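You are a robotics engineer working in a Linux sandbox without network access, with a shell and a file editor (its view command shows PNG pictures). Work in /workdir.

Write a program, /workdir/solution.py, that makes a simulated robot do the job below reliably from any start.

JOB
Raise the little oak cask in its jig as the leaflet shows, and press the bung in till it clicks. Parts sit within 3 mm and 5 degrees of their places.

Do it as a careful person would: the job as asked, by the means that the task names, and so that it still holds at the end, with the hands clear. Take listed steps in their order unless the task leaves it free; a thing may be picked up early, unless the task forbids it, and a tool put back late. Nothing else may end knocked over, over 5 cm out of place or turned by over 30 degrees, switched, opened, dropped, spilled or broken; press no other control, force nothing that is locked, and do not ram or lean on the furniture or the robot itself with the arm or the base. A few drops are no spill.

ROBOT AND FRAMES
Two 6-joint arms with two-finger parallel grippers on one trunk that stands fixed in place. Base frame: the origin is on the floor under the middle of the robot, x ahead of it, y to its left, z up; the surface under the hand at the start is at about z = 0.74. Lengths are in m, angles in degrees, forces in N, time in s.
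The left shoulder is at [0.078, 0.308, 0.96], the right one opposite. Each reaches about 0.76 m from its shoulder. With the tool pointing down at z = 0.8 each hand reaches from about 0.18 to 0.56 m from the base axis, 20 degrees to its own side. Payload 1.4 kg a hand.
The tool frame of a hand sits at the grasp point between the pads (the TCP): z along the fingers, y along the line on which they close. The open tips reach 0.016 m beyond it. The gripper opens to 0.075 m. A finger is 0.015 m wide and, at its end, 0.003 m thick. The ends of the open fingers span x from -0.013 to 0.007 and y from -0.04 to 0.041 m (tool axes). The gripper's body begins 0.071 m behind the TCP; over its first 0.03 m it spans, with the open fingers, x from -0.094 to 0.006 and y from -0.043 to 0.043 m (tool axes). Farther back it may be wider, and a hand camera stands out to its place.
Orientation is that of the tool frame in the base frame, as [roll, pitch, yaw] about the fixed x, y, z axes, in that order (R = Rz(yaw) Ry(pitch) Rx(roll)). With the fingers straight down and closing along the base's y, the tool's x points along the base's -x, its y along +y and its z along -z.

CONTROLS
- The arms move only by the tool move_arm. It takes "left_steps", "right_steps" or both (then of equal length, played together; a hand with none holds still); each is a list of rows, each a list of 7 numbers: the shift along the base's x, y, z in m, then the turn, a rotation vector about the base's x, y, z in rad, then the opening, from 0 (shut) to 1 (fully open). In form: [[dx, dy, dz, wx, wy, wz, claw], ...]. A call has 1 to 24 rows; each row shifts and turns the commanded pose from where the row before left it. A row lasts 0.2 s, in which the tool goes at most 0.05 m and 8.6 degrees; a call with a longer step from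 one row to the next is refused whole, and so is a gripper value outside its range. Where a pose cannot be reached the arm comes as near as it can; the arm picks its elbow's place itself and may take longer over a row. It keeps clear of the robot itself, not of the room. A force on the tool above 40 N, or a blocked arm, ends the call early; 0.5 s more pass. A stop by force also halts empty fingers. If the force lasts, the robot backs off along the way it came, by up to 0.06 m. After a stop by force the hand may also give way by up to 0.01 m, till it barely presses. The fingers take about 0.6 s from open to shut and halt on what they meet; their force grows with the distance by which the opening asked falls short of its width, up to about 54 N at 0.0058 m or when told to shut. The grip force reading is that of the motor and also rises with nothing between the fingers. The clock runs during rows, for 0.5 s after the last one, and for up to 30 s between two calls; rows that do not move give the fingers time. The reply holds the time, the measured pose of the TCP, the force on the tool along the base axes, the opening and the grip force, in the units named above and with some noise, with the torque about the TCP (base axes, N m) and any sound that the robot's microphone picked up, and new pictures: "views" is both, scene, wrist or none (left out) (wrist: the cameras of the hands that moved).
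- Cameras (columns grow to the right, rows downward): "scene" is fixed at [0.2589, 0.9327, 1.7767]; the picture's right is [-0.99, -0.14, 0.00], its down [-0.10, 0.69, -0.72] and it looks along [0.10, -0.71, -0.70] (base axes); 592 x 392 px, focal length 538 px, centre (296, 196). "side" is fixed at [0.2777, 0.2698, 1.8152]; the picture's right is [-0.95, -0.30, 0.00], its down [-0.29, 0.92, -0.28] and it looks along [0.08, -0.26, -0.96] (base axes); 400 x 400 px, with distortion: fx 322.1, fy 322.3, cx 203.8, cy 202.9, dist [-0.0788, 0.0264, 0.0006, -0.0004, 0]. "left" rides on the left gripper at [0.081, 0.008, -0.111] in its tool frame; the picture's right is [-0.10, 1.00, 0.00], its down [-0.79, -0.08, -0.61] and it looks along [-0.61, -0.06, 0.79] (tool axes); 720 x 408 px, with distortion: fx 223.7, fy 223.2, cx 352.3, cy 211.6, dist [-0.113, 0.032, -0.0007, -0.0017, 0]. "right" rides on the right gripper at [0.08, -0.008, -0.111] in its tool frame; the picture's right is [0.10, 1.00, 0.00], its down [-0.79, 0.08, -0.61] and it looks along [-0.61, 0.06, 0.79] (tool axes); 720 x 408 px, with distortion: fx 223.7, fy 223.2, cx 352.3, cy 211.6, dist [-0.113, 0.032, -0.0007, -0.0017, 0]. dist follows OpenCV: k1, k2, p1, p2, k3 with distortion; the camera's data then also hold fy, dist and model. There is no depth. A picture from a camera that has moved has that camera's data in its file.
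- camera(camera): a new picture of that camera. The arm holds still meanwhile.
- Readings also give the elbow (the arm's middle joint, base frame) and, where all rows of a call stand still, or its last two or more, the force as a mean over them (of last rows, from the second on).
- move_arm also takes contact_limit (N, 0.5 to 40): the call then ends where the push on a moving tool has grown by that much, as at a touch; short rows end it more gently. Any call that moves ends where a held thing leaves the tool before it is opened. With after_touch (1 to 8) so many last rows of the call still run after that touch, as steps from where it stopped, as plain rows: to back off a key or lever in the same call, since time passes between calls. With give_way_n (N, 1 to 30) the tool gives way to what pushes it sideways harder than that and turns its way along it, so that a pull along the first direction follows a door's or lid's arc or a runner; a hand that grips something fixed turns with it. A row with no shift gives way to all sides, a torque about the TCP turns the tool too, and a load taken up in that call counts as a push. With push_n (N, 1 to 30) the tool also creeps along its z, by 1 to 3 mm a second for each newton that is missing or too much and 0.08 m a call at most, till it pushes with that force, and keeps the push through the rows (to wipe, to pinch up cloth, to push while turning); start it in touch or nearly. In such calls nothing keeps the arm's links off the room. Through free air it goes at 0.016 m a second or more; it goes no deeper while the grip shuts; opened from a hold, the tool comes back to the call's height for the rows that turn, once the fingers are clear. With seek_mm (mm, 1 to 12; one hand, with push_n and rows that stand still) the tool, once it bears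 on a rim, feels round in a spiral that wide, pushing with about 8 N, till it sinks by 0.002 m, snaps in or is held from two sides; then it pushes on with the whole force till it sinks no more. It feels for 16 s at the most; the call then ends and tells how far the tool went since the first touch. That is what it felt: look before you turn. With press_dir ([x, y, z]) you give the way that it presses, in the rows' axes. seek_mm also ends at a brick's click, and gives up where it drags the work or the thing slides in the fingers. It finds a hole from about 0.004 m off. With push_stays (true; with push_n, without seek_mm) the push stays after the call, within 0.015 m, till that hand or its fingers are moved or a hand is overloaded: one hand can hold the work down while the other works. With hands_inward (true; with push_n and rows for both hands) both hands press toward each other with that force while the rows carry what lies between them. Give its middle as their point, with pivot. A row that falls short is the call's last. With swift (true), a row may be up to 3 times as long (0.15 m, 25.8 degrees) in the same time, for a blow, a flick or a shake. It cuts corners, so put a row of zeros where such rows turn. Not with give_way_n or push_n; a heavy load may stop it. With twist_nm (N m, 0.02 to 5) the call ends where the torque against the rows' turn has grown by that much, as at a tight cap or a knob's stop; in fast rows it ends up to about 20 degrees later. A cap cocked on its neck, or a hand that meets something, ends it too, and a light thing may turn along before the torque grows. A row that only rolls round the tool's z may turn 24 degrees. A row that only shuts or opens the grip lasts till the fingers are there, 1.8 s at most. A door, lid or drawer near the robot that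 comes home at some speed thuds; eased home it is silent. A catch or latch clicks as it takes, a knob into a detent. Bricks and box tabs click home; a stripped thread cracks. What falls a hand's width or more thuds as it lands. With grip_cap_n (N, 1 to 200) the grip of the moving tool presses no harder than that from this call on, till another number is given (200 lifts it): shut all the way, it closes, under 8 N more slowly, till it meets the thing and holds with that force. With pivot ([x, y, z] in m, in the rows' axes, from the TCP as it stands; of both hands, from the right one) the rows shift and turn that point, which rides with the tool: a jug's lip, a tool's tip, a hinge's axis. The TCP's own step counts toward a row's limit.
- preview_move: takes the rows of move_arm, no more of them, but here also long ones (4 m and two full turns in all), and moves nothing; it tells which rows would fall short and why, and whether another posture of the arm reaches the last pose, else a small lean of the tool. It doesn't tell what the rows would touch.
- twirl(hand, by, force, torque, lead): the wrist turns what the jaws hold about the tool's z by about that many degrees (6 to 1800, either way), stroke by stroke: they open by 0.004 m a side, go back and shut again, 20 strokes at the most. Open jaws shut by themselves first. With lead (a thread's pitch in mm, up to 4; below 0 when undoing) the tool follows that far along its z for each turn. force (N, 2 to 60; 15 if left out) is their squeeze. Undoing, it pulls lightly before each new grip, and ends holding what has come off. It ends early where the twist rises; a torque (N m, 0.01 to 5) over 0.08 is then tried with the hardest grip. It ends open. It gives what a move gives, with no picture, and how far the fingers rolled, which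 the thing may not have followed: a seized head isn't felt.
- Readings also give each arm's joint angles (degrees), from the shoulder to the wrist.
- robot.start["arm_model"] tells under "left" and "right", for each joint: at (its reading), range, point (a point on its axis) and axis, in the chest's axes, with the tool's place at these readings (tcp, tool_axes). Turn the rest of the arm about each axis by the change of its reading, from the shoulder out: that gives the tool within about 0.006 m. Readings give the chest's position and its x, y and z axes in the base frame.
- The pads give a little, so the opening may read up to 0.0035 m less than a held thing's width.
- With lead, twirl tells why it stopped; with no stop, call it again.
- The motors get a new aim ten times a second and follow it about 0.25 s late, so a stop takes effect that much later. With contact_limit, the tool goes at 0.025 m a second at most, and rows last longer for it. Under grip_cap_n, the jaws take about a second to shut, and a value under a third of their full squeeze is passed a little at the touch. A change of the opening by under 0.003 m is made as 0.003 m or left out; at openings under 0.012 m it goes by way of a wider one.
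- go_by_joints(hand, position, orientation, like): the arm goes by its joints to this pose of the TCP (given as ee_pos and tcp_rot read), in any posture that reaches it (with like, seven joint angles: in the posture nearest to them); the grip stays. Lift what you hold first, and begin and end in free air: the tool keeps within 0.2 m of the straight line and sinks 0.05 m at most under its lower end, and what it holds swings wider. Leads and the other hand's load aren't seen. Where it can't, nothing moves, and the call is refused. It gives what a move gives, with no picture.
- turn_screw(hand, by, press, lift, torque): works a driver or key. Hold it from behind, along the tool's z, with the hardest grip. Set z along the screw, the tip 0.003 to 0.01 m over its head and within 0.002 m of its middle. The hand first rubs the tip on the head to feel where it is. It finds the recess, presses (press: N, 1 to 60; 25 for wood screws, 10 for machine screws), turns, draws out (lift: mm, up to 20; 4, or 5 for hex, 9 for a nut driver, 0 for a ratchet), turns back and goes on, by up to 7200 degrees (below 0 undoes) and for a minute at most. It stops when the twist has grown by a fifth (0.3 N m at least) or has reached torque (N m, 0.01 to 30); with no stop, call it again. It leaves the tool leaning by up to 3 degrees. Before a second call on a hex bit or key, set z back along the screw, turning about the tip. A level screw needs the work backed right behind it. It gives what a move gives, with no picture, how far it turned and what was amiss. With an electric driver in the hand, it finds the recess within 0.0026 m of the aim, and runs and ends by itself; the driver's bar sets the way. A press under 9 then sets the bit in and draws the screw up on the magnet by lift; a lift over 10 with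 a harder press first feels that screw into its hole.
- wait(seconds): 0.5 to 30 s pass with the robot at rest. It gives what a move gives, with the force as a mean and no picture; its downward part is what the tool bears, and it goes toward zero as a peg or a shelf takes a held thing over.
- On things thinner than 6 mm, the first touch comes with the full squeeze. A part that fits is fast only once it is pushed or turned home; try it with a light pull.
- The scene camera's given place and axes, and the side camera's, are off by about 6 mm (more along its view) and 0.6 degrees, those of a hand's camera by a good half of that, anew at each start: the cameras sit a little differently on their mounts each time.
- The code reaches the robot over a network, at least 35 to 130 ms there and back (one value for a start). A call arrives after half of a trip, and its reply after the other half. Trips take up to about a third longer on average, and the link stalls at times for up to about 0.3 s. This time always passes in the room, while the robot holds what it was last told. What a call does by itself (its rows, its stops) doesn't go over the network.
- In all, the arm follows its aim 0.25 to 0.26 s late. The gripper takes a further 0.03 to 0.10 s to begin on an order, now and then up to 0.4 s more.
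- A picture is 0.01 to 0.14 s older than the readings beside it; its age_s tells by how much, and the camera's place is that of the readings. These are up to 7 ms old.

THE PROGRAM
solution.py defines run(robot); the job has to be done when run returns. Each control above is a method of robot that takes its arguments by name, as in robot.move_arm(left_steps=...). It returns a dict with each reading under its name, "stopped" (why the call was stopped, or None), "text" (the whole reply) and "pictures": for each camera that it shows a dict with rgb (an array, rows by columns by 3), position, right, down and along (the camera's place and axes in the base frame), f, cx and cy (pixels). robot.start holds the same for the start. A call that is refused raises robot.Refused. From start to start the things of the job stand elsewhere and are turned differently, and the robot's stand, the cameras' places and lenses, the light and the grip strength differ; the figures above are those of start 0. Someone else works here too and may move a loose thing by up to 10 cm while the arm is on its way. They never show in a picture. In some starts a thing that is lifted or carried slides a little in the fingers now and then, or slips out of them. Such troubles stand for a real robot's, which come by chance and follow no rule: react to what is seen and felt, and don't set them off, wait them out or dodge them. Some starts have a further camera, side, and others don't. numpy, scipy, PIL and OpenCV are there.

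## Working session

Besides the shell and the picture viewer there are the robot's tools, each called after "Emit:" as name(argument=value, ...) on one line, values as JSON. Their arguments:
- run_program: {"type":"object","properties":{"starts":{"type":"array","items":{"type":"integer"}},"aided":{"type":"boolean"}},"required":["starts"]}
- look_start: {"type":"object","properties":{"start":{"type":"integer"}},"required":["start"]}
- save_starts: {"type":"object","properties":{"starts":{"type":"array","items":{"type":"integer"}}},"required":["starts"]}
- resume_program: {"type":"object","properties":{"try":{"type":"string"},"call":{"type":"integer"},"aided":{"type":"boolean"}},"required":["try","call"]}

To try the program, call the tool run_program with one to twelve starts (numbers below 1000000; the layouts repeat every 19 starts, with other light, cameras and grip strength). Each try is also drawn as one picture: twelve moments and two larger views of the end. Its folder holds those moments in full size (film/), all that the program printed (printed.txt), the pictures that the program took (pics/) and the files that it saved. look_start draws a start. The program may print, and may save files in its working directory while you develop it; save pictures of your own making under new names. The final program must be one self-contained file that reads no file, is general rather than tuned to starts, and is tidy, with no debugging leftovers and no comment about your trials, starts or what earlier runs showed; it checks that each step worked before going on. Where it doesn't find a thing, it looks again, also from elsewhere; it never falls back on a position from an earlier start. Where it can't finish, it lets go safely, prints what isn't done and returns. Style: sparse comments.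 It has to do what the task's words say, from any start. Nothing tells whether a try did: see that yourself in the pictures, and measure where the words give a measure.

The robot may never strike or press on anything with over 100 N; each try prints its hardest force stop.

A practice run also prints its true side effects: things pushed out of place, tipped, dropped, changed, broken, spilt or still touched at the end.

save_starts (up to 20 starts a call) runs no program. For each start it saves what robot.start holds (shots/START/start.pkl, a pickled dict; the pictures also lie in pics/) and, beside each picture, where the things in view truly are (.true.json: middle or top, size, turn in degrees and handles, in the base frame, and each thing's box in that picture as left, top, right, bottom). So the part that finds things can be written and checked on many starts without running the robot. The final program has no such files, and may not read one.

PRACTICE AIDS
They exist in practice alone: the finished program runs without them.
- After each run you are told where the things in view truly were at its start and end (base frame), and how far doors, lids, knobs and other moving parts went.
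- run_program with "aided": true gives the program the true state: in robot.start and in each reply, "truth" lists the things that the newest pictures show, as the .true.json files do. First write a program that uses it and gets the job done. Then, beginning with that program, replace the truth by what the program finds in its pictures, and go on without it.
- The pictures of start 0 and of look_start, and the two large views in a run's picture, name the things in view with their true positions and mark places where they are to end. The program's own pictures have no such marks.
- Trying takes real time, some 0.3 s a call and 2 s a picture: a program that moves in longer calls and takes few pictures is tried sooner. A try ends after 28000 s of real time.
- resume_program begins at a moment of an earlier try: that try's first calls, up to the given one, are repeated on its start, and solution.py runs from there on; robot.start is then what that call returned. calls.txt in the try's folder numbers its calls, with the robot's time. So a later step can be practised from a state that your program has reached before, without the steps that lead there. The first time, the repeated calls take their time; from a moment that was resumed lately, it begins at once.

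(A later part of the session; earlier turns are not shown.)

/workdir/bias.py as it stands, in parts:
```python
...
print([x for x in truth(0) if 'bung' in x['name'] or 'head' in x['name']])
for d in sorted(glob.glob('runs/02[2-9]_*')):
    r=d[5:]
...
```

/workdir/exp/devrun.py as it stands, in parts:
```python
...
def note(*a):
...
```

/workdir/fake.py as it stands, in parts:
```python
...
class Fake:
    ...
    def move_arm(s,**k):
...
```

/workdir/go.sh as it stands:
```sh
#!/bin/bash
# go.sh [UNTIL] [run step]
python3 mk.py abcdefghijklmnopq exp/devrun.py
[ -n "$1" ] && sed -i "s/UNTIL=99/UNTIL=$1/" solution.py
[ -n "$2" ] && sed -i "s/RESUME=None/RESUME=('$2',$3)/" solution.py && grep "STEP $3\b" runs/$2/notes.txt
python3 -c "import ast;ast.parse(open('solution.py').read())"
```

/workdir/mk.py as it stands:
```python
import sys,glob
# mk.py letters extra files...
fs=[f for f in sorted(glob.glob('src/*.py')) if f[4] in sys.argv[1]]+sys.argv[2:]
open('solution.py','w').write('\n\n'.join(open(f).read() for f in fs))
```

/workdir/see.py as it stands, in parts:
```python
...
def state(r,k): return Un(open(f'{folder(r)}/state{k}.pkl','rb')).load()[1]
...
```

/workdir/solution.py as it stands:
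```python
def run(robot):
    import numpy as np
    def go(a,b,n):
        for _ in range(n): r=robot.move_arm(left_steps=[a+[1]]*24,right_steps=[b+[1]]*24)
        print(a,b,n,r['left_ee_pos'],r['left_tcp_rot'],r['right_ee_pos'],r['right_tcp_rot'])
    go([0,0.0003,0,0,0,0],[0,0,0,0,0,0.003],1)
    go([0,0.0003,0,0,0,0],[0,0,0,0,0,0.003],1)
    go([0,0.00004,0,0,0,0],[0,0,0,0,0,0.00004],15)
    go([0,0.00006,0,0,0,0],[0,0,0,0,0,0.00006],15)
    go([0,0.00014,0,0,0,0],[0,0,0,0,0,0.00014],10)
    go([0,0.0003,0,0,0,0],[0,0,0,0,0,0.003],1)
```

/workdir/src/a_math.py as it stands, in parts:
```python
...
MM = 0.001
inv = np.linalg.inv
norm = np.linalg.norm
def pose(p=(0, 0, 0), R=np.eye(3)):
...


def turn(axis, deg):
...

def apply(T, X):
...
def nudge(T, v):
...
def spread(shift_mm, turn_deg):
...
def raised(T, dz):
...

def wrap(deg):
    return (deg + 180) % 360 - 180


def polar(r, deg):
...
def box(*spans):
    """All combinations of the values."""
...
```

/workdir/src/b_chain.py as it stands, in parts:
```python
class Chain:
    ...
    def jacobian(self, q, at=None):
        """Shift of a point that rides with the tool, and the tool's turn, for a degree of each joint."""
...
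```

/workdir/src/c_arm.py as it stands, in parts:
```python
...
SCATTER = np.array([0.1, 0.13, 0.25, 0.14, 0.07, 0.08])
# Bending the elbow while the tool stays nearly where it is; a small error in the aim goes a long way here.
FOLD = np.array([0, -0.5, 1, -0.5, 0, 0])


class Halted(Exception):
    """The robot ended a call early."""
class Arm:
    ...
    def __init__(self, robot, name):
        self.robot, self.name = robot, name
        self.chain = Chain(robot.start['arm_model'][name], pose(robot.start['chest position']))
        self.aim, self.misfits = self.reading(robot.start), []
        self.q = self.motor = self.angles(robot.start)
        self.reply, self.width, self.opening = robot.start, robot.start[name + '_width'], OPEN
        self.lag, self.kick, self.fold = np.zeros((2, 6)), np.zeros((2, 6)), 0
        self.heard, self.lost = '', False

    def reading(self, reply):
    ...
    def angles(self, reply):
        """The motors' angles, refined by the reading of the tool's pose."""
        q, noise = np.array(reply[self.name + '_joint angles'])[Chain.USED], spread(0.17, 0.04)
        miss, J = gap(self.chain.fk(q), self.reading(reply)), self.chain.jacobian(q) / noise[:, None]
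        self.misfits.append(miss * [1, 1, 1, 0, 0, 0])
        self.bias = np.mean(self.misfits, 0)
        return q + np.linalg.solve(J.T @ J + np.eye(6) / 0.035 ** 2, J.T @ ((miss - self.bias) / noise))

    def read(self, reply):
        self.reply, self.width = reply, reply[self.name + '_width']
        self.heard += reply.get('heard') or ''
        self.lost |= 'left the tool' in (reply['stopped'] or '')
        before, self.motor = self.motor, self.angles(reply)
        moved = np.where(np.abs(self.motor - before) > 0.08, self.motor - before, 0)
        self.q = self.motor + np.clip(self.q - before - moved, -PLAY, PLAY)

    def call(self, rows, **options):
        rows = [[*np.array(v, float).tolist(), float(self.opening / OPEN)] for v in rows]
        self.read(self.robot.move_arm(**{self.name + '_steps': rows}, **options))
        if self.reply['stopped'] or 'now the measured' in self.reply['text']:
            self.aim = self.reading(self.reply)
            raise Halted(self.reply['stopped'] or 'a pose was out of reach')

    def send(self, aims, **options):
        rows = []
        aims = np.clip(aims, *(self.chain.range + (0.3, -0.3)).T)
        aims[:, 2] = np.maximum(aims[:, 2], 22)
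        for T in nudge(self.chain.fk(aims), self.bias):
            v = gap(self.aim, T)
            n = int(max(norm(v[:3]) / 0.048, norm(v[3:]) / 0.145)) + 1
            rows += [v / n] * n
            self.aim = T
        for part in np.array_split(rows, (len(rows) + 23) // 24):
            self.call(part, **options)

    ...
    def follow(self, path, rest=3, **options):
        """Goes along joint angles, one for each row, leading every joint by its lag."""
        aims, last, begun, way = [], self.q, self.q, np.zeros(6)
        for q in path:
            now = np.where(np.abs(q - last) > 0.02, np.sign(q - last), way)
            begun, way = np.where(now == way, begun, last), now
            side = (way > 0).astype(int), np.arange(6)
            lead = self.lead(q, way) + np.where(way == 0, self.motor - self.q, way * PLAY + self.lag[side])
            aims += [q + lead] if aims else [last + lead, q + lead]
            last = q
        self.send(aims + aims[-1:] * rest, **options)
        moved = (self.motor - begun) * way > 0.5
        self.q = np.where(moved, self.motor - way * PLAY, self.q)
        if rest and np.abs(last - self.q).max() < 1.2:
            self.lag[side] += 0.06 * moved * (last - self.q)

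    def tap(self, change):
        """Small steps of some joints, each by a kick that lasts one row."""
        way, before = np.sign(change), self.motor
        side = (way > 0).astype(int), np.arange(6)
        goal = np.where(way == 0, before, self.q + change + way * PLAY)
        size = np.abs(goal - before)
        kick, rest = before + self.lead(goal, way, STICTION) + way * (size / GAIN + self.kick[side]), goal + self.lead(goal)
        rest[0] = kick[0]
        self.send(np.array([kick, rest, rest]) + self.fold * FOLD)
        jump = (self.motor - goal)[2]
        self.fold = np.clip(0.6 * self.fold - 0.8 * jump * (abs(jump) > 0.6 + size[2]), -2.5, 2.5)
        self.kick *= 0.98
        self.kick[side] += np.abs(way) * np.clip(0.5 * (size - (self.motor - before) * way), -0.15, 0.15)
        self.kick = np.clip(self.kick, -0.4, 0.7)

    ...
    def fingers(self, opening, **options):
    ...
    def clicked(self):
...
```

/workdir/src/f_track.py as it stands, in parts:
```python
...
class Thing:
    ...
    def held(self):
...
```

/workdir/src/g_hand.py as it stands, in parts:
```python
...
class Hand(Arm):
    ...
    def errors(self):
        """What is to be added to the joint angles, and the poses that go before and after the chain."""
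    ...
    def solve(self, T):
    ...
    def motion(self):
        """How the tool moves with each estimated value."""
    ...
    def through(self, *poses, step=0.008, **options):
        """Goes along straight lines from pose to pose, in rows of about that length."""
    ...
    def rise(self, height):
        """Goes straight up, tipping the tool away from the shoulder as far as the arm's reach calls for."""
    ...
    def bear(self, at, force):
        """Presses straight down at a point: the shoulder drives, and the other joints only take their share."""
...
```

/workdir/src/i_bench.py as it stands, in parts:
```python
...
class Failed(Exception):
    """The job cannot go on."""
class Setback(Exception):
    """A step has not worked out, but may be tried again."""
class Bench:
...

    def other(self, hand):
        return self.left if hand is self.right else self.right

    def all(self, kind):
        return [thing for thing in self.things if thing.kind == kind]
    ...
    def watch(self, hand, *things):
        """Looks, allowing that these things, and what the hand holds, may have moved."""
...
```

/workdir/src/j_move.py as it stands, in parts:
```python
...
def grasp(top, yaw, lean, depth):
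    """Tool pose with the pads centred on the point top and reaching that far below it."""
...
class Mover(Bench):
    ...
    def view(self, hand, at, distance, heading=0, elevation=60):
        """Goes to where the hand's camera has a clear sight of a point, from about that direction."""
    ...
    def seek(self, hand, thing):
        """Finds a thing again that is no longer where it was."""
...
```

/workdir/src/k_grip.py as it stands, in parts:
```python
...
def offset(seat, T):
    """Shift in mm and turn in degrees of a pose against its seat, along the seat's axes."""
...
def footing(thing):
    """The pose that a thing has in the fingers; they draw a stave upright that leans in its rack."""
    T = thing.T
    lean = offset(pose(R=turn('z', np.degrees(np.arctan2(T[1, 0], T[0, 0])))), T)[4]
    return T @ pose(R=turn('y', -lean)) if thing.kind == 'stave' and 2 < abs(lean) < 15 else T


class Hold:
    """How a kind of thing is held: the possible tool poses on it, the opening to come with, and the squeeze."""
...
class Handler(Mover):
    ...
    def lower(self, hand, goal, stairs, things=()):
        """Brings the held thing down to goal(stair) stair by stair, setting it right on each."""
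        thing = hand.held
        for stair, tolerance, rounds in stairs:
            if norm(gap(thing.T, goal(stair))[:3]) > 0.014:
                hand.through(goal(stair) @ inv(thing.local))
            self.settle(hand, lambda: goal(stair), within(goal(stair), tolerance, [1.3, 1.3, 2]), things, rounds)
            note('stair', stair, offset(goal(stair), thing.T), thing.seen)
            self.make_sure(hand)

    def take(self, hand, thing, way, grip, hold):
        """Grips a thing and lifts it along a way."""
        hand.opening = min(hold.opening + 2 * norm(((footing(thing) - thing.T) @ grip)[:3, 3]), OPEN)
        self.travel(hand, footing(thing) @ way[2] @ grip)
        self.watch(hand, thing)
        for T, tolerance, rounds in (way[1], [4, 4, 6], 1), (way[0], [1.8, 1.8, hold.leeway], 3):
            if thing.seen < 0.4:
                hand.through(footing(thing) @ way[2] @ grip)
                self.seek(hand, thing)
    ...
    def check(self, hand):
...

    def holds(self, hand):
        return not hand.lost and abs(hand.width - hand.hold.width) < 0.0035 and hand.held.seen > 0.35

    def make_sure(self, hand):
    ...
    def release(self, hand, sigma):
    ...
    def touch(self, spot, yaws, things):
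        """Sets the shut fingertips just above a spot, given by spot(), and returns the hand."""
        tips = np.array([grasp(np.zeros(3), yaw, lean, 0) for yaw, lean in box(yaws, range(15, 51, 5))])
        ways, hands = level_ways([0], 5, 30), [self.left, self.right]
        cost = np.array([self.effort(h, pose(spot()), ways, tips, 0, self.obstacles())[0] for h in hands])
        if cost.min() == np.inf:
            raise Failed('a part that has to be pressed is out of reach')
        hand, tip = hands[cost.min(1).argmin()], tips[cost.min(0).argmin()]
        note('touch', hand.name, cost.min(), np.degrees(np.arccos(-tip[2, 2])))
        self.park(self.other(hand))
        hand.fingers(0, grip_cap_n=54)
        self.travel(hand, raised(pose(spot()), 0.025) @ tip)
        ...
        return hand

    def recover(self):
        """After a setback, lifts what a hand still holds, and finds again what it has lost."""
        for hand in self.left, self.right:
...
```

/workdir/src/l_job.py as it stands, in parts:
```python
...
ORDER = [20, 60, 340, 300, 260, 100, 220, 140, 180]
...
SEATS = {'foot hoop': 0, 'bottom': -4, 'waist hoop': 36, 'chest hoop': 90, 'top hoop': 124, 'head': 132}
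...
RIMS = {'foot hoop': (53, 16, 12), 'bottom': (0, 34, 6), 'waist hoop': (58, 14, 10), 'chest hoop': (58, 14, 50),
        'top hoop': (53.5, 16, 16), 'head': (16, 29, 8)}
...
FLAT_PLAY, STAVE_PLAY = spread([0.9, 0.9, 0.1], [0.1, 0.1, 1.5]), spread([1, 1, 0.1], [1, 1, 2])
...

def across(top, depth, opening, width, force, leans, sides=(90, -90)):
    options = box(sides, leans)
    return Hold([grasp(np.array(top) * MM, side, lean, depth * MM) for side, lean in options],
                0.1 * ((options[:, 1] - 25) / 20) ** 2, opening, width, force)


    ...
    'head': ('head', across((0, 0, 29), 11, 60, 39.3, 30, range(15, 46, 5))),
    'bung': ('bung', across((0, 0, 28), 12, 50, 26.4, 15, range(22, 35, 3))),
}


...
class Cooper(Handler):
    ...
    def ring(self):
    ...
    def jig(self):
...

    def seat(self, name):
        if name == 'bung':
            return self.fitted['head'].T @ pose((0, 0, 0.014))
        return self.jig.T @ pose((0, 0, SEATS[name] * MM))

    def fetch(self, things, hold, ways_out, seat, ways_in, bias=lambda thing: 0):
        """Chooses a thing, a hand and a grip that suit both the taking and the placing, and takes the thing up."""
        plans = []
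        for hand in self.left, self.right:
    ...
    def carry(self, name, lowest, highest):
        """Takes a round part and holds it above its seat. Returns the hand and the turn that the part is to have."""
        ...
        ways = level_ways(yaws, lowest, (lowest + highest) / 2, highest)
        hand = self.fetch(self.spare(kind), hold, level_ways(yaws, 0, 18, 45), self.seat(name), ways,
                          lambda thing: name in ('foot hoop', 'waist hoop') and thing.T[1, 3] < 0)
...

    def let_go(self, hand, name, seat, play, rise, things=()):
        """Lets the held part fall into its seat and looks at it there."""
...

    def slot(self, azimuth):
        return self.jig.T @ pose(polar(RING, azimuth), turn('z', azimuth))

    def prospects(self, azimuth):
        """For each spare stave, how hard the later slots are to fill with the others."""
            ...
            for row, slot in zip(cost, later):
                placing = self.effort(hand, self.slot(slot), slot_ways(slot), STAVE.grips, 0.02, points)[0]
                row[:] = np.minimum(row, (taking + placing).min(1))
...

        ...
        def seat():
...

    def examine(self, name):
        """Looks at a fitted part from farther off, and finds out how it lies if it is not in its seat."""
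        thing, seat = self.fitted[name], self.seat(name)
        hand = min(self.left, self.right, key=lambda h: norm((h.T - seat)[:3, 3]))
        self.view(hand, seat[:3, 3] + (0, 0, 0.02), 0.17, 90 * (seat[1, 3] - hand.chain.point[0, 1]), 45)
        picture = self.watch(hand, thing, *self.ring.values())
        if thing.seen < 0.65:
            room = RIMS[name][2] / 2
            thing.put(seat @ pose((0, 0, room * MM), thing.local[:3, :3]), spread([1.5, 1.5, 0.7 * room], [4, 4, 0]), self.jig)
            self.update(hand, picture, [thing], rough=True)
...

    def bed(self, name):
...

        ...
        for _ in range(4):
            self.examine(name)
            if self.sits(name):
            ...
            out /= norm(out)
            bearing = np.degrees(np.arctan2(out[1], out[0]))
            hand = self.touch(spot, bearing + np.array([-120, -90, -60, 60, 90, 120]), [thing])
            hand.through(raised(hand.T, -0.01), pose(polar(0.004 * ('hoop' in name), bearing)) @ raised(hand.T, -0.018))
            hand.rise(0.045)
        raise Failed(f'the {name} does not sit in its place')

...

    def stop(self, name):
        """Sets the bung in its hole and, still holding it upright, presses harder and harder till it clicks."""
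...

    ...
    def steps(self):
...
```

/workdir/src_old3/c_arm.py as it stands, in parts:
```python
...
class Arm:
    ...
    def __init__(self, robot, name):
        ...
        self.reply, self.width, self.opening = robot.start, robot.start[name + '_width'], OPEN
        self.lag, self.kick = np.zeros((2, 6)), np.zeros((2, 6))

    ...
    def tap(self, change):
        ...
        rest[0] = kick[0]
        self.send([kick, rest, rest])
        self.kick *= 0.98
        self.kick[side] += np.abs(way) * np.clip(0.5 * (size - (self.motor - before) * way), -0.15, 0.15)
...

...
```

```bash
cd /workdir; export OMP_NUM_THREADS=1; cat dev.py zv.py | head -60; ls exp; cat > t25.py <<'E'
from see import *
np.set_printoptions(precision=1,suppress=True,linewidth=220)
for r in '024_start4','024_start6','024_start15','024_start11','021_start1','021_start9':
    try: job=state(r,22)
    except Exception as e: print(r,e);continue
    h=job.right;seat=job.seat('bung');print(r,seat[:3,3]*1000,h.est.x[h.stand]/spread(1,1),h.est.x[h.offset])
    b=np.degrees(np.arctan2(*(seat[:3,3]-h.chain.point[0])[1::-1]))
    for lean in range(19,36,3):
        T=grasp(seat[:3,3]+(0,0,.028+.006),b,lean,.012);q=h.solve(T);q2=h.solve(raised(T,.016));q3=h.solve(raised(T,.034))
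        if np.isnan(q).any(): print('  ',lean,'-');continue
        angles,before,_=h.errors();lever=np.degrees(-h.chain.jacobian(q+angles,apply(inv(before),seat[:3,3]+(0,0,.028)))[2])
        print('  ',lean,q,np.array([q2[2],q3[2]]),'lever mm',lever*1000,'F at 12.5deg',12.5*STIFFNESS[3]/abs(lever[3]))
E
python3 t25.py
```

```text
import glob,pickle,time,json,sys,os
def _load(*names):
    for f in sorted(glob.glob('/workdir/src/*.py')):
        if os.path.basename(f)[0] in names: exec(compile(open(f).read(),f,'exec'),globals())
_load(*os.environ.get('PARTS','abcdefghijklmnopqrs'))
np.set_printoptions(precision=3,suppress=True,linewidth=200)
def load(i): return pickle.load(open(f'/workdir/shots/{i}/start.pkl','rb'))
def truth(i): return json.load(open(f'/workdir/shots/{i}/pics/000_scene.true.json'))['things']
def pic(path):
    p=json.load(open(path.replace('.png','.json'))); p['rgb']=cv2.imread(path)[...,::-1].copy(); return p
def chest(s): return pose(s['chest position'],Rot.from_matrix(np.array(s['chest axes']).T).as_matrix())
def note(*a): print(*a)
from calib import *
def zoomed(p,cam,th,at,f=1000,size=(480,400),draw=True):
    pc=Picture(p);L=pc.lens;z=apply(inv(cam),at);z/=norm(z);x=np.cross(z,cam[2,:3]);x/=norm(x);R=np.c_[x,np.cross(z,x),z]
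    g=np.mgrid[:size[1],:size[0]];X=np.stack([(g[1]-size[0]/2)/f,(g[0]-size[1]/2)/f,g[0]*0+1],-1)@R.T
    m=L.pixels(X).astype('f4');im=cv2.remap(p['rgb'],m[...,0],m[...,1],cv2.INTER_LANCZOS4)[...,::-1].astype('f4');im=(255*(im/np.percentile(im,99.5)).clip(0,1)**.8).astype('u1')
    sc=Scene(L,cam,[(t.mesh,t.T) for t in th])
    for i,t in enumerate(th):
        if not draw or getattr(t,'kind','')=='fingers': continue
        o=sc.outline(i)
        if len(o['X']):
            d,s=pc.edges(o,2);P=apply(inv(cam)@t.T,o['X'])@R;uv=P[:,:2]/P[:,2:]*f+np.array(size)/2
            for u,ok in zip(uv,(s>.3)&(abs(d)<1.3)):
                if abs(u).max()<2000: cv2.circle(im,tuple(np.round(u*8).astype(int)),9,(255,0,0) if ok else (0,0,255),-1,16,3)
    return im
if __name__=='__main__':
  ims=[]
  for s,h,k in [(3,'right',17),(14,'right',19),(9,'left',21),(1,'left',17),(2,'right',19),(12,'right',17)]:
    st,LOG,NOTE=logs(f'009_start{s}');C=pickle.load(open(f'cal_{s}.pkl','rb'));n=[n for n in NOTE if n[0]=='shot' and n[1]==h][k];p=LOG[n[2]][2]['pictures'][h];cam=C[h][2][k]['T']
    th=[t for t in loose(Filter(),truth(s)) if t.kind=='large hoop'];t=min(th,key=lambda t:norm(t.T[:3,3]-cam[:3,3]));ims.append(zoomed(p,cam,[t],t.T[:3,3]))
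  grid(ims,3)
bung.py
devrun.py
e1.py
e2.py
e3.py
e4.py
geo.py
log.py
show.py
024_start4 [542.  -48.4 902.1] [ 3.5  5.2 -1.9  0.2 -0.6  0. ] [ 0.2 -0.   0.2  0.1  1.3 -3.2]
   19 -
   22 -
   25 [26.9 52.2 38.1 64.2 88.4  2.7] [29.1  nan] lever mm [ -0.  518.1 308.3  62.1   0.9  -0.3] F at 12.5deg 35.15252583295185
   28 [26.8 46.6 49.  55.9 88.4  2.7] [43.3 34.7] lever mm [ -0.  518.1 324.8  74.6   1.   -0.3] F at 12.5deg 29.236804805047107
   31 [26.8 42.4 57.3 48.8 88.4  2.7] [52.8 46.6] lever mm [ -0.  518.1 338.7  86.8   1.   -0.3] F at 12.5deg 25.12663563678675
   34 [26.8 38.8 64.4 42.2 88.3  2.7] [60.5 55.4] lever mm [ -0.  518.1 351.   98.8   1.   -0.3] F at 12.5deg 22.08295204220215
024_start6 [538.6 -53.1 902.1] [ 5.1 -1.2 -2.1 -0.  -0.7 -0. ] [-0.4 -0.4  0.8  1.1 -0.6 -1.2]
   19 -
   22 [27.9 59.1 23.8 73.1 90.4  1.5] [nan nan] lever mm [ -0.  514.8 287.5  49.7   1.4  -0.5] F at 12.5deg 43.90891248291353
   25 [27.9 50.7 40.4 61.9 90.4  1.5] [32.6  nan] lever mm [ -0.  514.8 309.6  62.3   1.4  -0.5] F at 12.5deg 35.025690085527216
   28 [27.9 45.5 50.5 54.  90.4  1.5] [45.1 37.3] lever mm [ -0.  514.8 325.5  74.9   1.3  -0.5] F at 12.5deg 29.137512341848378
   31 [27.9 41.4 58.5 47.1 90.5  1.5] [54.1 48.2] lever mm [ -0.  514.8 339.1  87.1   1.2  -0.6] F at 12.5deg 25.044964776222546
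   34 [27.9 38.  65.4 40.7 90.5  1.5] [61.5 56.6] lever mm [ -0.  514.8 351.3  99.1   1.1  -0.6] F at 12.5deg 22.013602451519876
024_start15 [538.8 -53.1 902.1] [-10.    0.2  -1.2  -0.   -0.5  -0. ] [-0.2 -0.2  0.1 -1.8 -0.4 -3.9]
   19 -
   22 -
   25 [26.9 57.4 28.3 70.6 89.9  3.3] [nan nan] lever mm [ -0.  527.5 304.1  63.2   1.6  -0.4] F at 12.5deg 34.52682242455939
   28 [26.9 49.9 43.  60.3 89.9  3.3] [36.  22.5] lever mm [ -0.  527.5 324.3  75.8   1.6  -0.5] F at 12.5deg 28.79910575760698
   31 [26.9 45.1 52.6 52.6 89.8  3.3] [47.6 40.4] lever mm [ -0.  527.5 339.2  88.    1.7  -0.5] F at 12.5deg 24.800910708532715
   34 [26.9 41.2 60.4 45.7 89.8  3.4] [56.2 50.7] lever mm [ -0.  527.5 352.2  99.9   1.7  -0.5] F at 12.5deg 21.830295659771796
024_start11 [546.8 -49.1 902.1] [-4.  -1.5 -2.5  0.1 -0.8 -0. ] [ 0.8  0.2 -0.4 -2.8  1.2 -1.2]
   19 -
   22 -
   25 -
   28 [26.3 52.1 39.  63.3 88.3  1. ] [30.5  nan] lever mm [ -0.  532.2 322.1  75.1   1.5  -0.5] F at 12.5deg 29.045552000214215
   31 [26.3 46.8 49.7 55.  88.3  1. ] [44.2 36. ] lever mm [ -0.  532.2 338.   87.3   1.4  -0.5] F at 12.5deg 24.98514516279748
   34 [26.3 42.7 58.  47.9 88.3  1.1] [53.6 47.6] lever mm [ -0.  532.2 351.3  99.3   1.4  -0.5] F at 12.5deg 21.97380032109581
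021_start1 [Errno 2] No such file or directory: 'runs/021_start1/state22.pkl'
021_start9 [Errno 2] No such file or directory: 'runs/021_start9/state22.pkl'
```

```bash
cd /workdir; export OMP_NUM_THREADS=1; cat slips.py; sed -i 's/runs\/02\[2-9\]_\*/runs\/02[2-47-9]_*/' bias.py; python3 slips.py 2>&1 | cut -c1-220 | tail -30; cat exp/bung.py
```

```text
from see import *
np.set_printoptions(precision=0,suppress=True,linewidth=200)
for f in sorted(glob.glob('runs/0*/notes.txt')):
    r=f.split('/')[1]
    if r<sys.argv[1]: continue
    try: S,L,N=pickle.load(open(f'runs/{r}/log.pkl','rb'))
    except Exception as e: continue
    base=N[0][0];grips=[n for n in N if n[1]=='grip'];out=[]
    for i,(k,a) in enumerate(L):
        if a['stopped'] and 'left the tool' in a['stopped']:
            h='left' if 'left_steps' in k else 'right';g=[n for n in grips if n[0]<=base+i]
            if g:
                b=L[g[-1][0]-base-1][1];out.append(f"{g[-1][2]} #{len(g)} after {a['time_s']-b['time_s']:.1f}s {(np.array(a[h+'_ee_pos'])-b[h+'_ee_pos'])*1000}")
            else: out.append('?')
    print(r,len(grips),'grips',out)
Traceback (most recent call last):
  File "/workdir/slips.py", line 5, in <module>
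    if r<sys.argv[1]: continue
         ~~~~~~~~^^^
IndexError: list index out of range
SEATS['head']=0;STAIRS['head']=[(48,[2,2,5],1),(17,[1,1,3],2)]
PARTS['bung']=('bung',across((0,0,28),9,50,26.4,15,(25,28,31,37,43)));PARTS['bung'][1].drawback*=20
def steps(self):
    global VARIANT
    VARIANT=int(round(self.left.robot.start['left_ee_pos'][0]*1e4))%2^1;note('VARIANT',VARIANT)
    yield self.survey,()
    yield self.attempt,(self.lay,'head')
    yield self.stop,('bung',)
    yield self.drive,('bung',)
    yield self.park,(self.right,)
Cooper.steps=steps
```

```bash
cd /workdir; export OMP_NUM_THREADS=1; python3 slips.py 014 2>&1 | cut -c1-260 | tail -50
```

```text
014_start3 1 grips []
015_start3 3 grips []
016_start3 6 grips []
017_start3 1 grips ['small hoop #1 after 2.1s [ 1.  1. 41.]']
018_start3 5 grips []
019_start3 1 grips []
020_start1 1 grips []
020_start2 14 grips ['stave #8 after 2.0s [-1. -0. 23.]']
020_start3 12 grips []
020_start5 3 grips []
020_start7 3 grips []
020_start9 3 grips []
021_start1 16 grips []
021_start2 14 grips []
021_start3 5 grips ['stave #4 after 4.3s [-13.  -1.  46.]', 'stave #5 after 23.7s [-68. -24. 111.]']
021_start5 16 grips []
021_start7 6 grips ['large hoop #3 after 2.2s [ 2. -0. 41.]']
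021_start9 16 grips []
022_start0 2 grips []
022_start1 2 grips []
022_start10 2 grips []
022_start2 2 grips []
022_start4 2 grips []
022_start6 3 grips ['head #1 after 5.8s [ 3.  0. 47.]']
022_start8 2 grips []
022_start9 2 grips []
023_start0 2 grips []
023_start1 2 grips []
023_start4 2 grips []
023_start6 2 grips []
023_start8 1 grips ['head #1 after 55.1s [ 171. -390.    6.]']
023_start9 2 grips []
024_start0 14 grips ['small hoop #14 after 58.0s [209. 375. 151.]']
024_start10 11 grips []
024_start11 25 grips ['bottom #2 after 6.0s [ 3. -1. 50.]', 'bottom #3 after 9.4s [ 64. -35.  90.]', 'bottom #4 after 5.8s [ 3. -0. 49.]', 'large hoop #17 after 6.2s [ 6. -4. 47.]']
024_start13 10 grips []
024_start15 16 grips []
024_start4 17 grips []
024_start6 17 grips []
024_start8 10 grips ['stave #5 after 1.9s [ 2.  1. 36.]']
```

```bash
cd /workdir; cp -r src src_old4; python3 - <<'E'
import re
def sub(f,a,b):
    s=open(f).read();assert s.count(a)==1,(f,a,s.count(a));open(f,'w').write(s.replace(a,b))
f='src/c_arm.py'
sub(f,'''# Bending the elbow while the tool stays nearly where it is; a small error in the aim goes a long way here.
FOLD = np.array([0, -0.5, 1, -0.5, 0, 0])
''','''# How closely it comes to rest where it should.
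RESTING = np.array([0.15, 0.27, 0.45, 0.42, 0.2, 0.2])
''')
sub(f,'''        self.aim, self.misfits = self.reading(robot.start), []
''','''        self.aim, self.doubt, self.mate = self.reading(robot.start), np.zeros((6, 6)), None
''')
sub(f,'''self.lag, self.kick, self.fold = np.zeros((2, 6)), np.zeros((2, 6)), 0''','''self.lag, self.kick = np.zeros((2, 6)), np.zeros((2, 6))''')
sub(f,'''        self.misfits.append(miss * [1, 1, 1, 0, 0, 0])
        self.bias = np.mean(self.misfits, 0)
        return q + np.linalg.solve(J.T @ J + np.eye(6) / 0.035 ** 2, J.T @ ((miss - self.bias) / noise))
''','''        return q + np.linalg.solve(J.T @ J + np.eye(6) / 0.035 ** 2, J.T @ (miss / noise))
''')
sub(f,'''        self.heard += reply.get('heard') or ''
        self.lost |= 'left the tool' in (reply['stopped'] or '')
''','')
sub(f,'''        self.read(self.robot.move_arm(**{self.name + '_steps': rows}, **options))
        if self.reply['stopped'] or 'now the measured' in self.reply['text']:
            self.aim = self.reading(self.reply)
            raise Halted(self.reply['stopped'] or 'a pose was out of reach')
''','''        reply = self.robot.move_arm(**{self.name + '_steps': rows}, **options)
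        self.read(reply)
        self.heard += reply.get('heard') or ''
        if reply['stopped']:
            self.lost |= 'left the tool' in reply['stopped']
            self.mate.read(reply)
            self.mate.forget()
        if reply['stopped'] or 'out of reach' in reply['text']:
            self.forget()
            raise Halted(reply['stopped'] or 'a pose was out of reach')

    def forget(self):
        """A stop leaves the commanded pose at about the measured one."""
        self.aim, self.doubt = self.reading(self.reply), np.diag(spread(2, 0.4) ** 2)

    def recall(self, miss, moved):
        """Where the joints come to rest tells where the commanded pose really is."""
        H = inv(self.chain.jacobian(self.q))[moved]
        gain = self.doubt @ H.T @ inv(H @ self.doubt @ H.T + np.diag(RESTING[moved] ** 2))
        self.aim, self.doubt = nudge(self.aim, gain @ miss[moved]), self.doubt - gain @ H @ self.doubt
''')
sub(f,'''        for T in nudge(self.chain.fk(aims), self.bias):
            v = gap(self.aim, T)
            n = int(max(norm(v[:3]) / 0.048, norm(v[3:]) / 0.145)) + 1
            rows += [v / n] * n
            self.aim = T
        for part in np.array_split(rows, (len(rows) + 23) // 24):
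''','''        for T in self.chain.fk(aims):
            v = gap(self.aim, T)
            for left in range(int(max(norm(v[:3]) / 0.048, norm(v[3:]) / 0.145)) + 1, 0, -1):
                v = gap(self.aim, T) / left
                # The robot takes rows to 0.1 mm and 0.01 degrees.
                rows.append(np.r_[v[:3].round(4), np.radians(np.degrees(v[3:]).round(2))])
                self.aim = nudge(self.aim, rows[-1])
        for part in np.array_split(rows, (len(rows) + 23) // 24):
''')
sub(f,'''        if rest and np.abs(last - self.q).max() < 1.2:
''','''        if rest and np.abs(last - self.q).max() < 2.5:
            self.recall(self.q - last, moved)
        if rest and np.abs(last - self.q).max() < 1.2:
''')
sub(f,'''        self.send(np.array([kick, rest, rest]) + self.fold * FOLD)
        jump = (self.motor - goal)[2]
        self.fold = np.clip(0.6 * self.fold - 0.8 * jump * (abs(jump) > 0.6 + size[2]), -2.5, 2.5)
''','''        self.send([kick, rest, rest])
''')
f='src/i_bench.py'
sub(f,'''
    def other(self, hand):
        return self.left if hand is self.right else self.right
''','''        self.left.mate, self.right.mate = self.right, self.left
''')
for f in 'src/i_bench.py','src/j_move.py','src/k_grip.py','src/l_job.py':
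    s=open(f).read();open(f,'w').write(s.replace('self.other(hand)','hand.mate'))
E
grep -n "other(" src/*.py; grep -n "reach" runs/025_start8/printed.txt | cut -c1-600 | head
```

```text
2:6.2 None | time_s: 6.2 | ['left hand out of reach, approached as far as the arm can: row 20 (row 20: joint 4, 6 at its end (1 is at the shoulder); short by 0.003 m and 4.0 degrees)', "left joints allow a turn about the tool's z of: [250.0, 0.0]"] [-38.5, -7.2, 0.0, 100.3, 87.0, 89.7, 115.9] [0.2836, 0.4263, 1.0285]
6:11.5 None | time_s: 11.5 | ['left hand out of reach, approached as far as the arm can: row 1 (row 1: joint 4 at its end (1 is at the shoulder); short by 0.019 m and 0.0 degrees)', "left joints allow a turn about the tool's z of: [170.0, -80.0]"] [-36.7, 4.7, 0.0, 88.8, 87.3, 89.5, 40.7] [0.2809, 0.427, 1.0284]
```

```bash
cd /workdir; python3 - <<'E'
def sub(f,a,b):
    s=open(f).read();assert s.count(a)==1,(f,a,s.count(a));open(f,'w').write(s.replace(a,b))
f='src/k_grip.py'
sub(f,'''        self.make_sure(hand)
        hand.through(home @ way[1] @ inv(thing.local))
        self.check(hand)
        if offset(home @ way[1], thing.T)[2] < -12 or offset(thing.T, hand.T)[2] - grip[2, 3] / MM > 1.5 + hold.leeway:
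            hand.through(home @ way[0] @ inv(thing.local))
            self.release(hand, spread(2, 2))
            hand.through(home @ way[2] @ grip)
            raise Setback('it is jammed, or barely in the fingers')
        hand.through(home @ way[2] @ inv(thing.local))
''','''        if not self.grips(hand):
            raise Setback('the fingers have missed it')
        for _ in range(3):
            hand.through(home @ way[1] @ inv(thing.local))
            self.check(hand)
            firm = offset(thing.T, hand.T)[2] - grip[2, 3] / MM < 1.5 + hold.leeway
            if firm and offset(home @ way[1], thing.T)[2] > -12:
                hand.through(home @ way[2] @ inv(thing.local))
                return
            note('jam', firm, offset(home @ way[1], thing.T))
            hand.through(home @ way[0] @ inv(thing.local))
            if not firm:
                break
        self.release(hand, spread(2, 2))
        hand.through(home @ way[2] @ grip)
        raise Setback('it is jammed, or barely in the fingers')
''')
sub(f,'''    def holds(self, hand):
        return not hand.lost and abs(hand.width - hand.hold.width) < 0.0035 and hand.held.seen > 0.35
''','''    def grips(self, hand):
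        return not hand.lost and abs(hand.width - hand.hold.width) < 0.0035

    def holds(self, hand):
        return self.grips(hand) and hand.held.seen > 0.35
''')
s=open(f).read();open(f,'w').write(s[:s.index('\n    def recover')])
f='src/l_job.py'
sub(f,'''    'bung': ('bung', across((0, 0, 28), 12, 50, 26.4, 15, range(22, 35, 3))),
}
''','''    'bung': ('bung', across((0, 0, 28), 12, 50, 26.4, 15, range(26, 35, 2), spare=1.8)),
}
''')
sub(f,'''def across(top, depth, opening, width, force, leans, sides=(90, -90)):
    options = box(sides, leans)
    return Hold([grasp(np.array(top) * MM, side, lean, depth * MM) for side, lean in options],
                0.1 * ((options[:, 1] - 25) / 20) ** 2, opening, width, force)
''','''def across(top, depth, opening, width, force, leans, sides=(90, -90), spare=20):
    options = box(sides, leans)
    return Hold([grasp(np.array(top) * MM, side, lean, depth * MM) for side, lean in options],
                0.1 * ((options[:, 1] - 25) / spare) ** 2, opening, width, force)
''')
sub(f,'''    def seat(self, name):
        if name == 'bung':
            return self.fitted['head'].T @ pose((0, 0, 0.014))
        return self.jig.T @ pose((0, 0, SEATS[name] * MM))
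''','''    def seat(self, name):
        """Where a part belongs; a stave's name is its bearing in the ring."""
        if name in ORDER:
            return self.jig.T @ pose(polar(RING, name), turn('z', name))
        if name == 'bung':
            return self.fitted['head'].T @ pose((0, 0, 0.015))
        return self.jig.T @ pose((0, 0, SEATS[name] * MM))
''')
sub(f,'''    def slot(self, azimuth):
        return self.jig.T @ pose(polar(RING, azimuth), turn('z', azimuth))

''','')
s=open(f).read();open(f,'w').write(s.replace('self.slot(','self.seat('))
s=open(f).read();a=s.index('    def stop(self');b=s.index('    def steps(self')
open(f,'w').write(s[:a]+'''    def press(self, hand, forces):
        """Presses the held bung down harder and harder till it clicks, and eases off again."""
        with suppress(Halted):
            for force in forces:
                if not hand.clicked():
                    hand.bear(apply(hand.held.T, (0, 0, 0.022)), force)
                    note('press', force, hand.reply[hand.name + '_ft_force'], hand.T[:3, 3] * 1000, hand.motor, hand.heard)
        hand.bear(apply(hand.held.T, (0, 0, 0.022)), 0)

    def stop(self, name):
        """Feels the bung into its hole and presses it home, holding it upright all the while."""
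        def above(up):
            return self.seat(name) @ yaw @ pose((across_mm * MM, along_mm * MM, up * MM))

        def height():
            self.watch(hand, head)
            self.make_sure(hand)
            note('bung', offset(above(0), bung.T), bung.seen, head.seen, offset(self.seat('head'), head.T)[:3])
            return offset(above(0), bung.T)[2]

        head = self.fitted['head']
        hand, yaw = self.carry(name, 6, 32)
        bung, hand.heard = hand.held, ''
        for across_mm, along_mm in (0, 0), (0, 1.8), (0, -1.8), (1.8, 0), (-1.8, 0), (0, 3.5), (0, -3.5):
            self.lower(hand, above, [(22, [1.5, 1.5, 3], 1), (15.5, [0.7, 0.7, 1.5], 3)], [head])
            self.press(hand, (2, 4, 6, 8))
            if height() < 10:
                for grip in 35, 45, 54:
                    hand.fingers(0, grip_cap_n=grip)
                    self.press(hand, range(6, 31, 2))
                    if hand.clicked():
                        self.let_go(hand, name, self.seat(name) @ yaw, FLAT_PLAY, 0.03, [head])
                        return
                    hand.through(above(height()) @ inv(bung.local))
                hand.fingers(0, grip_cap_n=hand.hold.force)
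            hand.through(above(22) @ inv(bung.local))
        raise Setback('the bung does not go in')

    def landed(self, thing, name):
        """Whether a part that has slipped out above its seat has fallen into it."""
        seat = self.seat(name)
        if norm((thing.T - seat)[:2, 3]) > 0.025:
            return False
        if name not in ORDER:
            seat = seat @ pose((0, 0, 0.006 * (name == 'bung')), turn('z', bearing(inv(seat) @ thing.T)))
        thing.seat(seat, STAVE_PLAY if name in ORDER else FLAT_PLAY, self.jig)
        self.examine(thing, name)
        if thing.seen > 0.5 and name == 'bung':
            thing.put(thing.T, spread(1, 3), follows=thing.motion())
        elif thing.seen > 0.5:
            self.fitted[name] = thing
        return thing.seen > 0.5

    def recover(self, name):
        """After a setback, lifts what a hand still holds, and finds again what it has lost."""
        for hand in self.left, self.right:
            thing = hand.held
            if thing and self.holds(hand):
                hand.rise(0.03)
            elif thing:
                self.release(hand, spread(5, 5))
                note('dropped', thing.kind, thing.T[:3, 3] * 1000, thing.home[:3, 3] * 1000)
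                hand.rise(0.04)
                if not self.landed(thing, name):
                    thing.put(thing.home, spread([3, 3, 0.2], [2, 3, 4]))
                    self.seek(hand, thing)

    def attempt(self, step, name):
        for tries in range(10):
            try:
                if tries:
                    self.recover(name)
                if name not in self.fitted or step == self.bed:
                    step(name)
                return
            except (Halted, Setback) as trouble:
                note('setback', str(trouble))
        raise Failed('too many setbacks')

'''+s[b:])
sub(f,'''    def examine(self, name):
        """Looks at a fitted part from farther off, and finds out how it lies if it is not in its seat."""
        thing, seat = self.fitted[name], self.seat(name)
        hand = min(self.left, self.right, key=lambda h: norm((h.T - seat)[:3, 3]))
        self.view(hand, seat[:3, 3] + (0, 0, 0.02), 0.17, 90 * (seat[1, 3] - hand.chain.point[0, 1]), 45)
        picture = self.watch(hand, thing, *self.ring.values())
        if thing.seen < 0.65:
            room = RIMS[name][2] / 2
''','''    def examine(self, thing, name):
        """Looks at a part from farther off, and finds out how it lies if it is not in its seat."""
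        seat = self.seat(name)
        hand = min(self.left, self.right, key=lambda h: norm((h.T - seat)[:3, 3]))
        at = seat[:3, 3] + (0, 0, 0.09 if name in ORDER else 0.02)
        self.view(hand, at, 0.17, 90 * (seat[1, 3] - hand.chain.point[0, 1]), 45)
        picture = self.watch(hand, thing, *self.ring.values())
        if thing.seen < 0.65 and name in RIMS:
            room = RIMS[name][2] / 2
''')
sub(f,"self.examine(name)","self.examine(thing, name)")
sub(f,'''            bearing = np.degrees(np.arctan2(out[1], out[0]))
            hand = self.touch(spot, bearing + np.array([-120, -90, -60, 60, 90, 120]), [thing])
            hand.through(raised(hand.T, -0.01), pose(polar(0.004 * ('hoop' in name), bearing)) @ raised(hand.T, -0.018))
''','''            side = np.degrees(np.arctan2(out[1], out[0]))
            hand = self.touch(spot, side + np.array([-120, -90, -60, 60, 90, 120]), [thing])
            hand.through(raised(hand.T, -0.01), pose(polar(0.004 * ('hoop' in name), side)) @ raised(hand.T, -0.018))
''')
sub('src/k_grip.py',"np.degrees(np.arctan2(T[1, 0], T[0, 0]))","bearing(T)")
sub('src/a_math.py','''def wrap(deg):''','''def bearing(T):
    return np.degrees(np.arctan2(T[1, 0], T[0, 0]))


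def wrap(deg):''')
E
cat fake.py | head -60; ./go.sh
```

```text
# kinematics-only stand-in for the robot, to catch mistakes before a real try
from dev import *
class Fake:
    class Refused(Exception): pass
    def __init__(s,i):
        s.start=load(i);s.last=dict(s.start);s.T={h:pose(s.start[h+'_ee_pos'],turn('xyz',s.start[h+'_tcp_rot'])) for h in('left','right')};s.n=0
    def move_arm(s,**k):
        s.n+=1;s.last=dict(s.last)
        for h in s.T:
            for r in k.get(h+'_steps',[]): s.T[h]=nudge(s.T[h],np.array(r[:6]));s.last[h+'_width']=r[6]*.075
            s.last[h+'_ee_pos']=s.T[h][:3,3].copy();s.last[h+'_tcp_rot']=Rot.from_matrix(s.T[h][:3,:3]).as_euler('xyz',degrees=True)
        return s.last
    def camera(s,camera): return s.last
    def wait(s,**k): return s.last
    go_by_joints=wait
```

```bash
cd /workdir; cat > exp/bung.py <<'E'
SEATS['head']=0;STAIRS['head']=[(48,[2,2,5],1),(17,[1,1,3],2)]
PARTS['bung']=('bung',across((0,0,28),12,50,26.4,15,(30,)))
def steps(self):
    yield self.survey,()
    yield self.attempt,(self.lay,'head')
    yield self.attempt,(self.stop,'bung')
    yield self.park,(self.right,)
Cooper.steps=steps
E
python3 mk.py abcdefghijklmnopq exp/devrun.py exp/bung.py
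```

```text
(no output)
```

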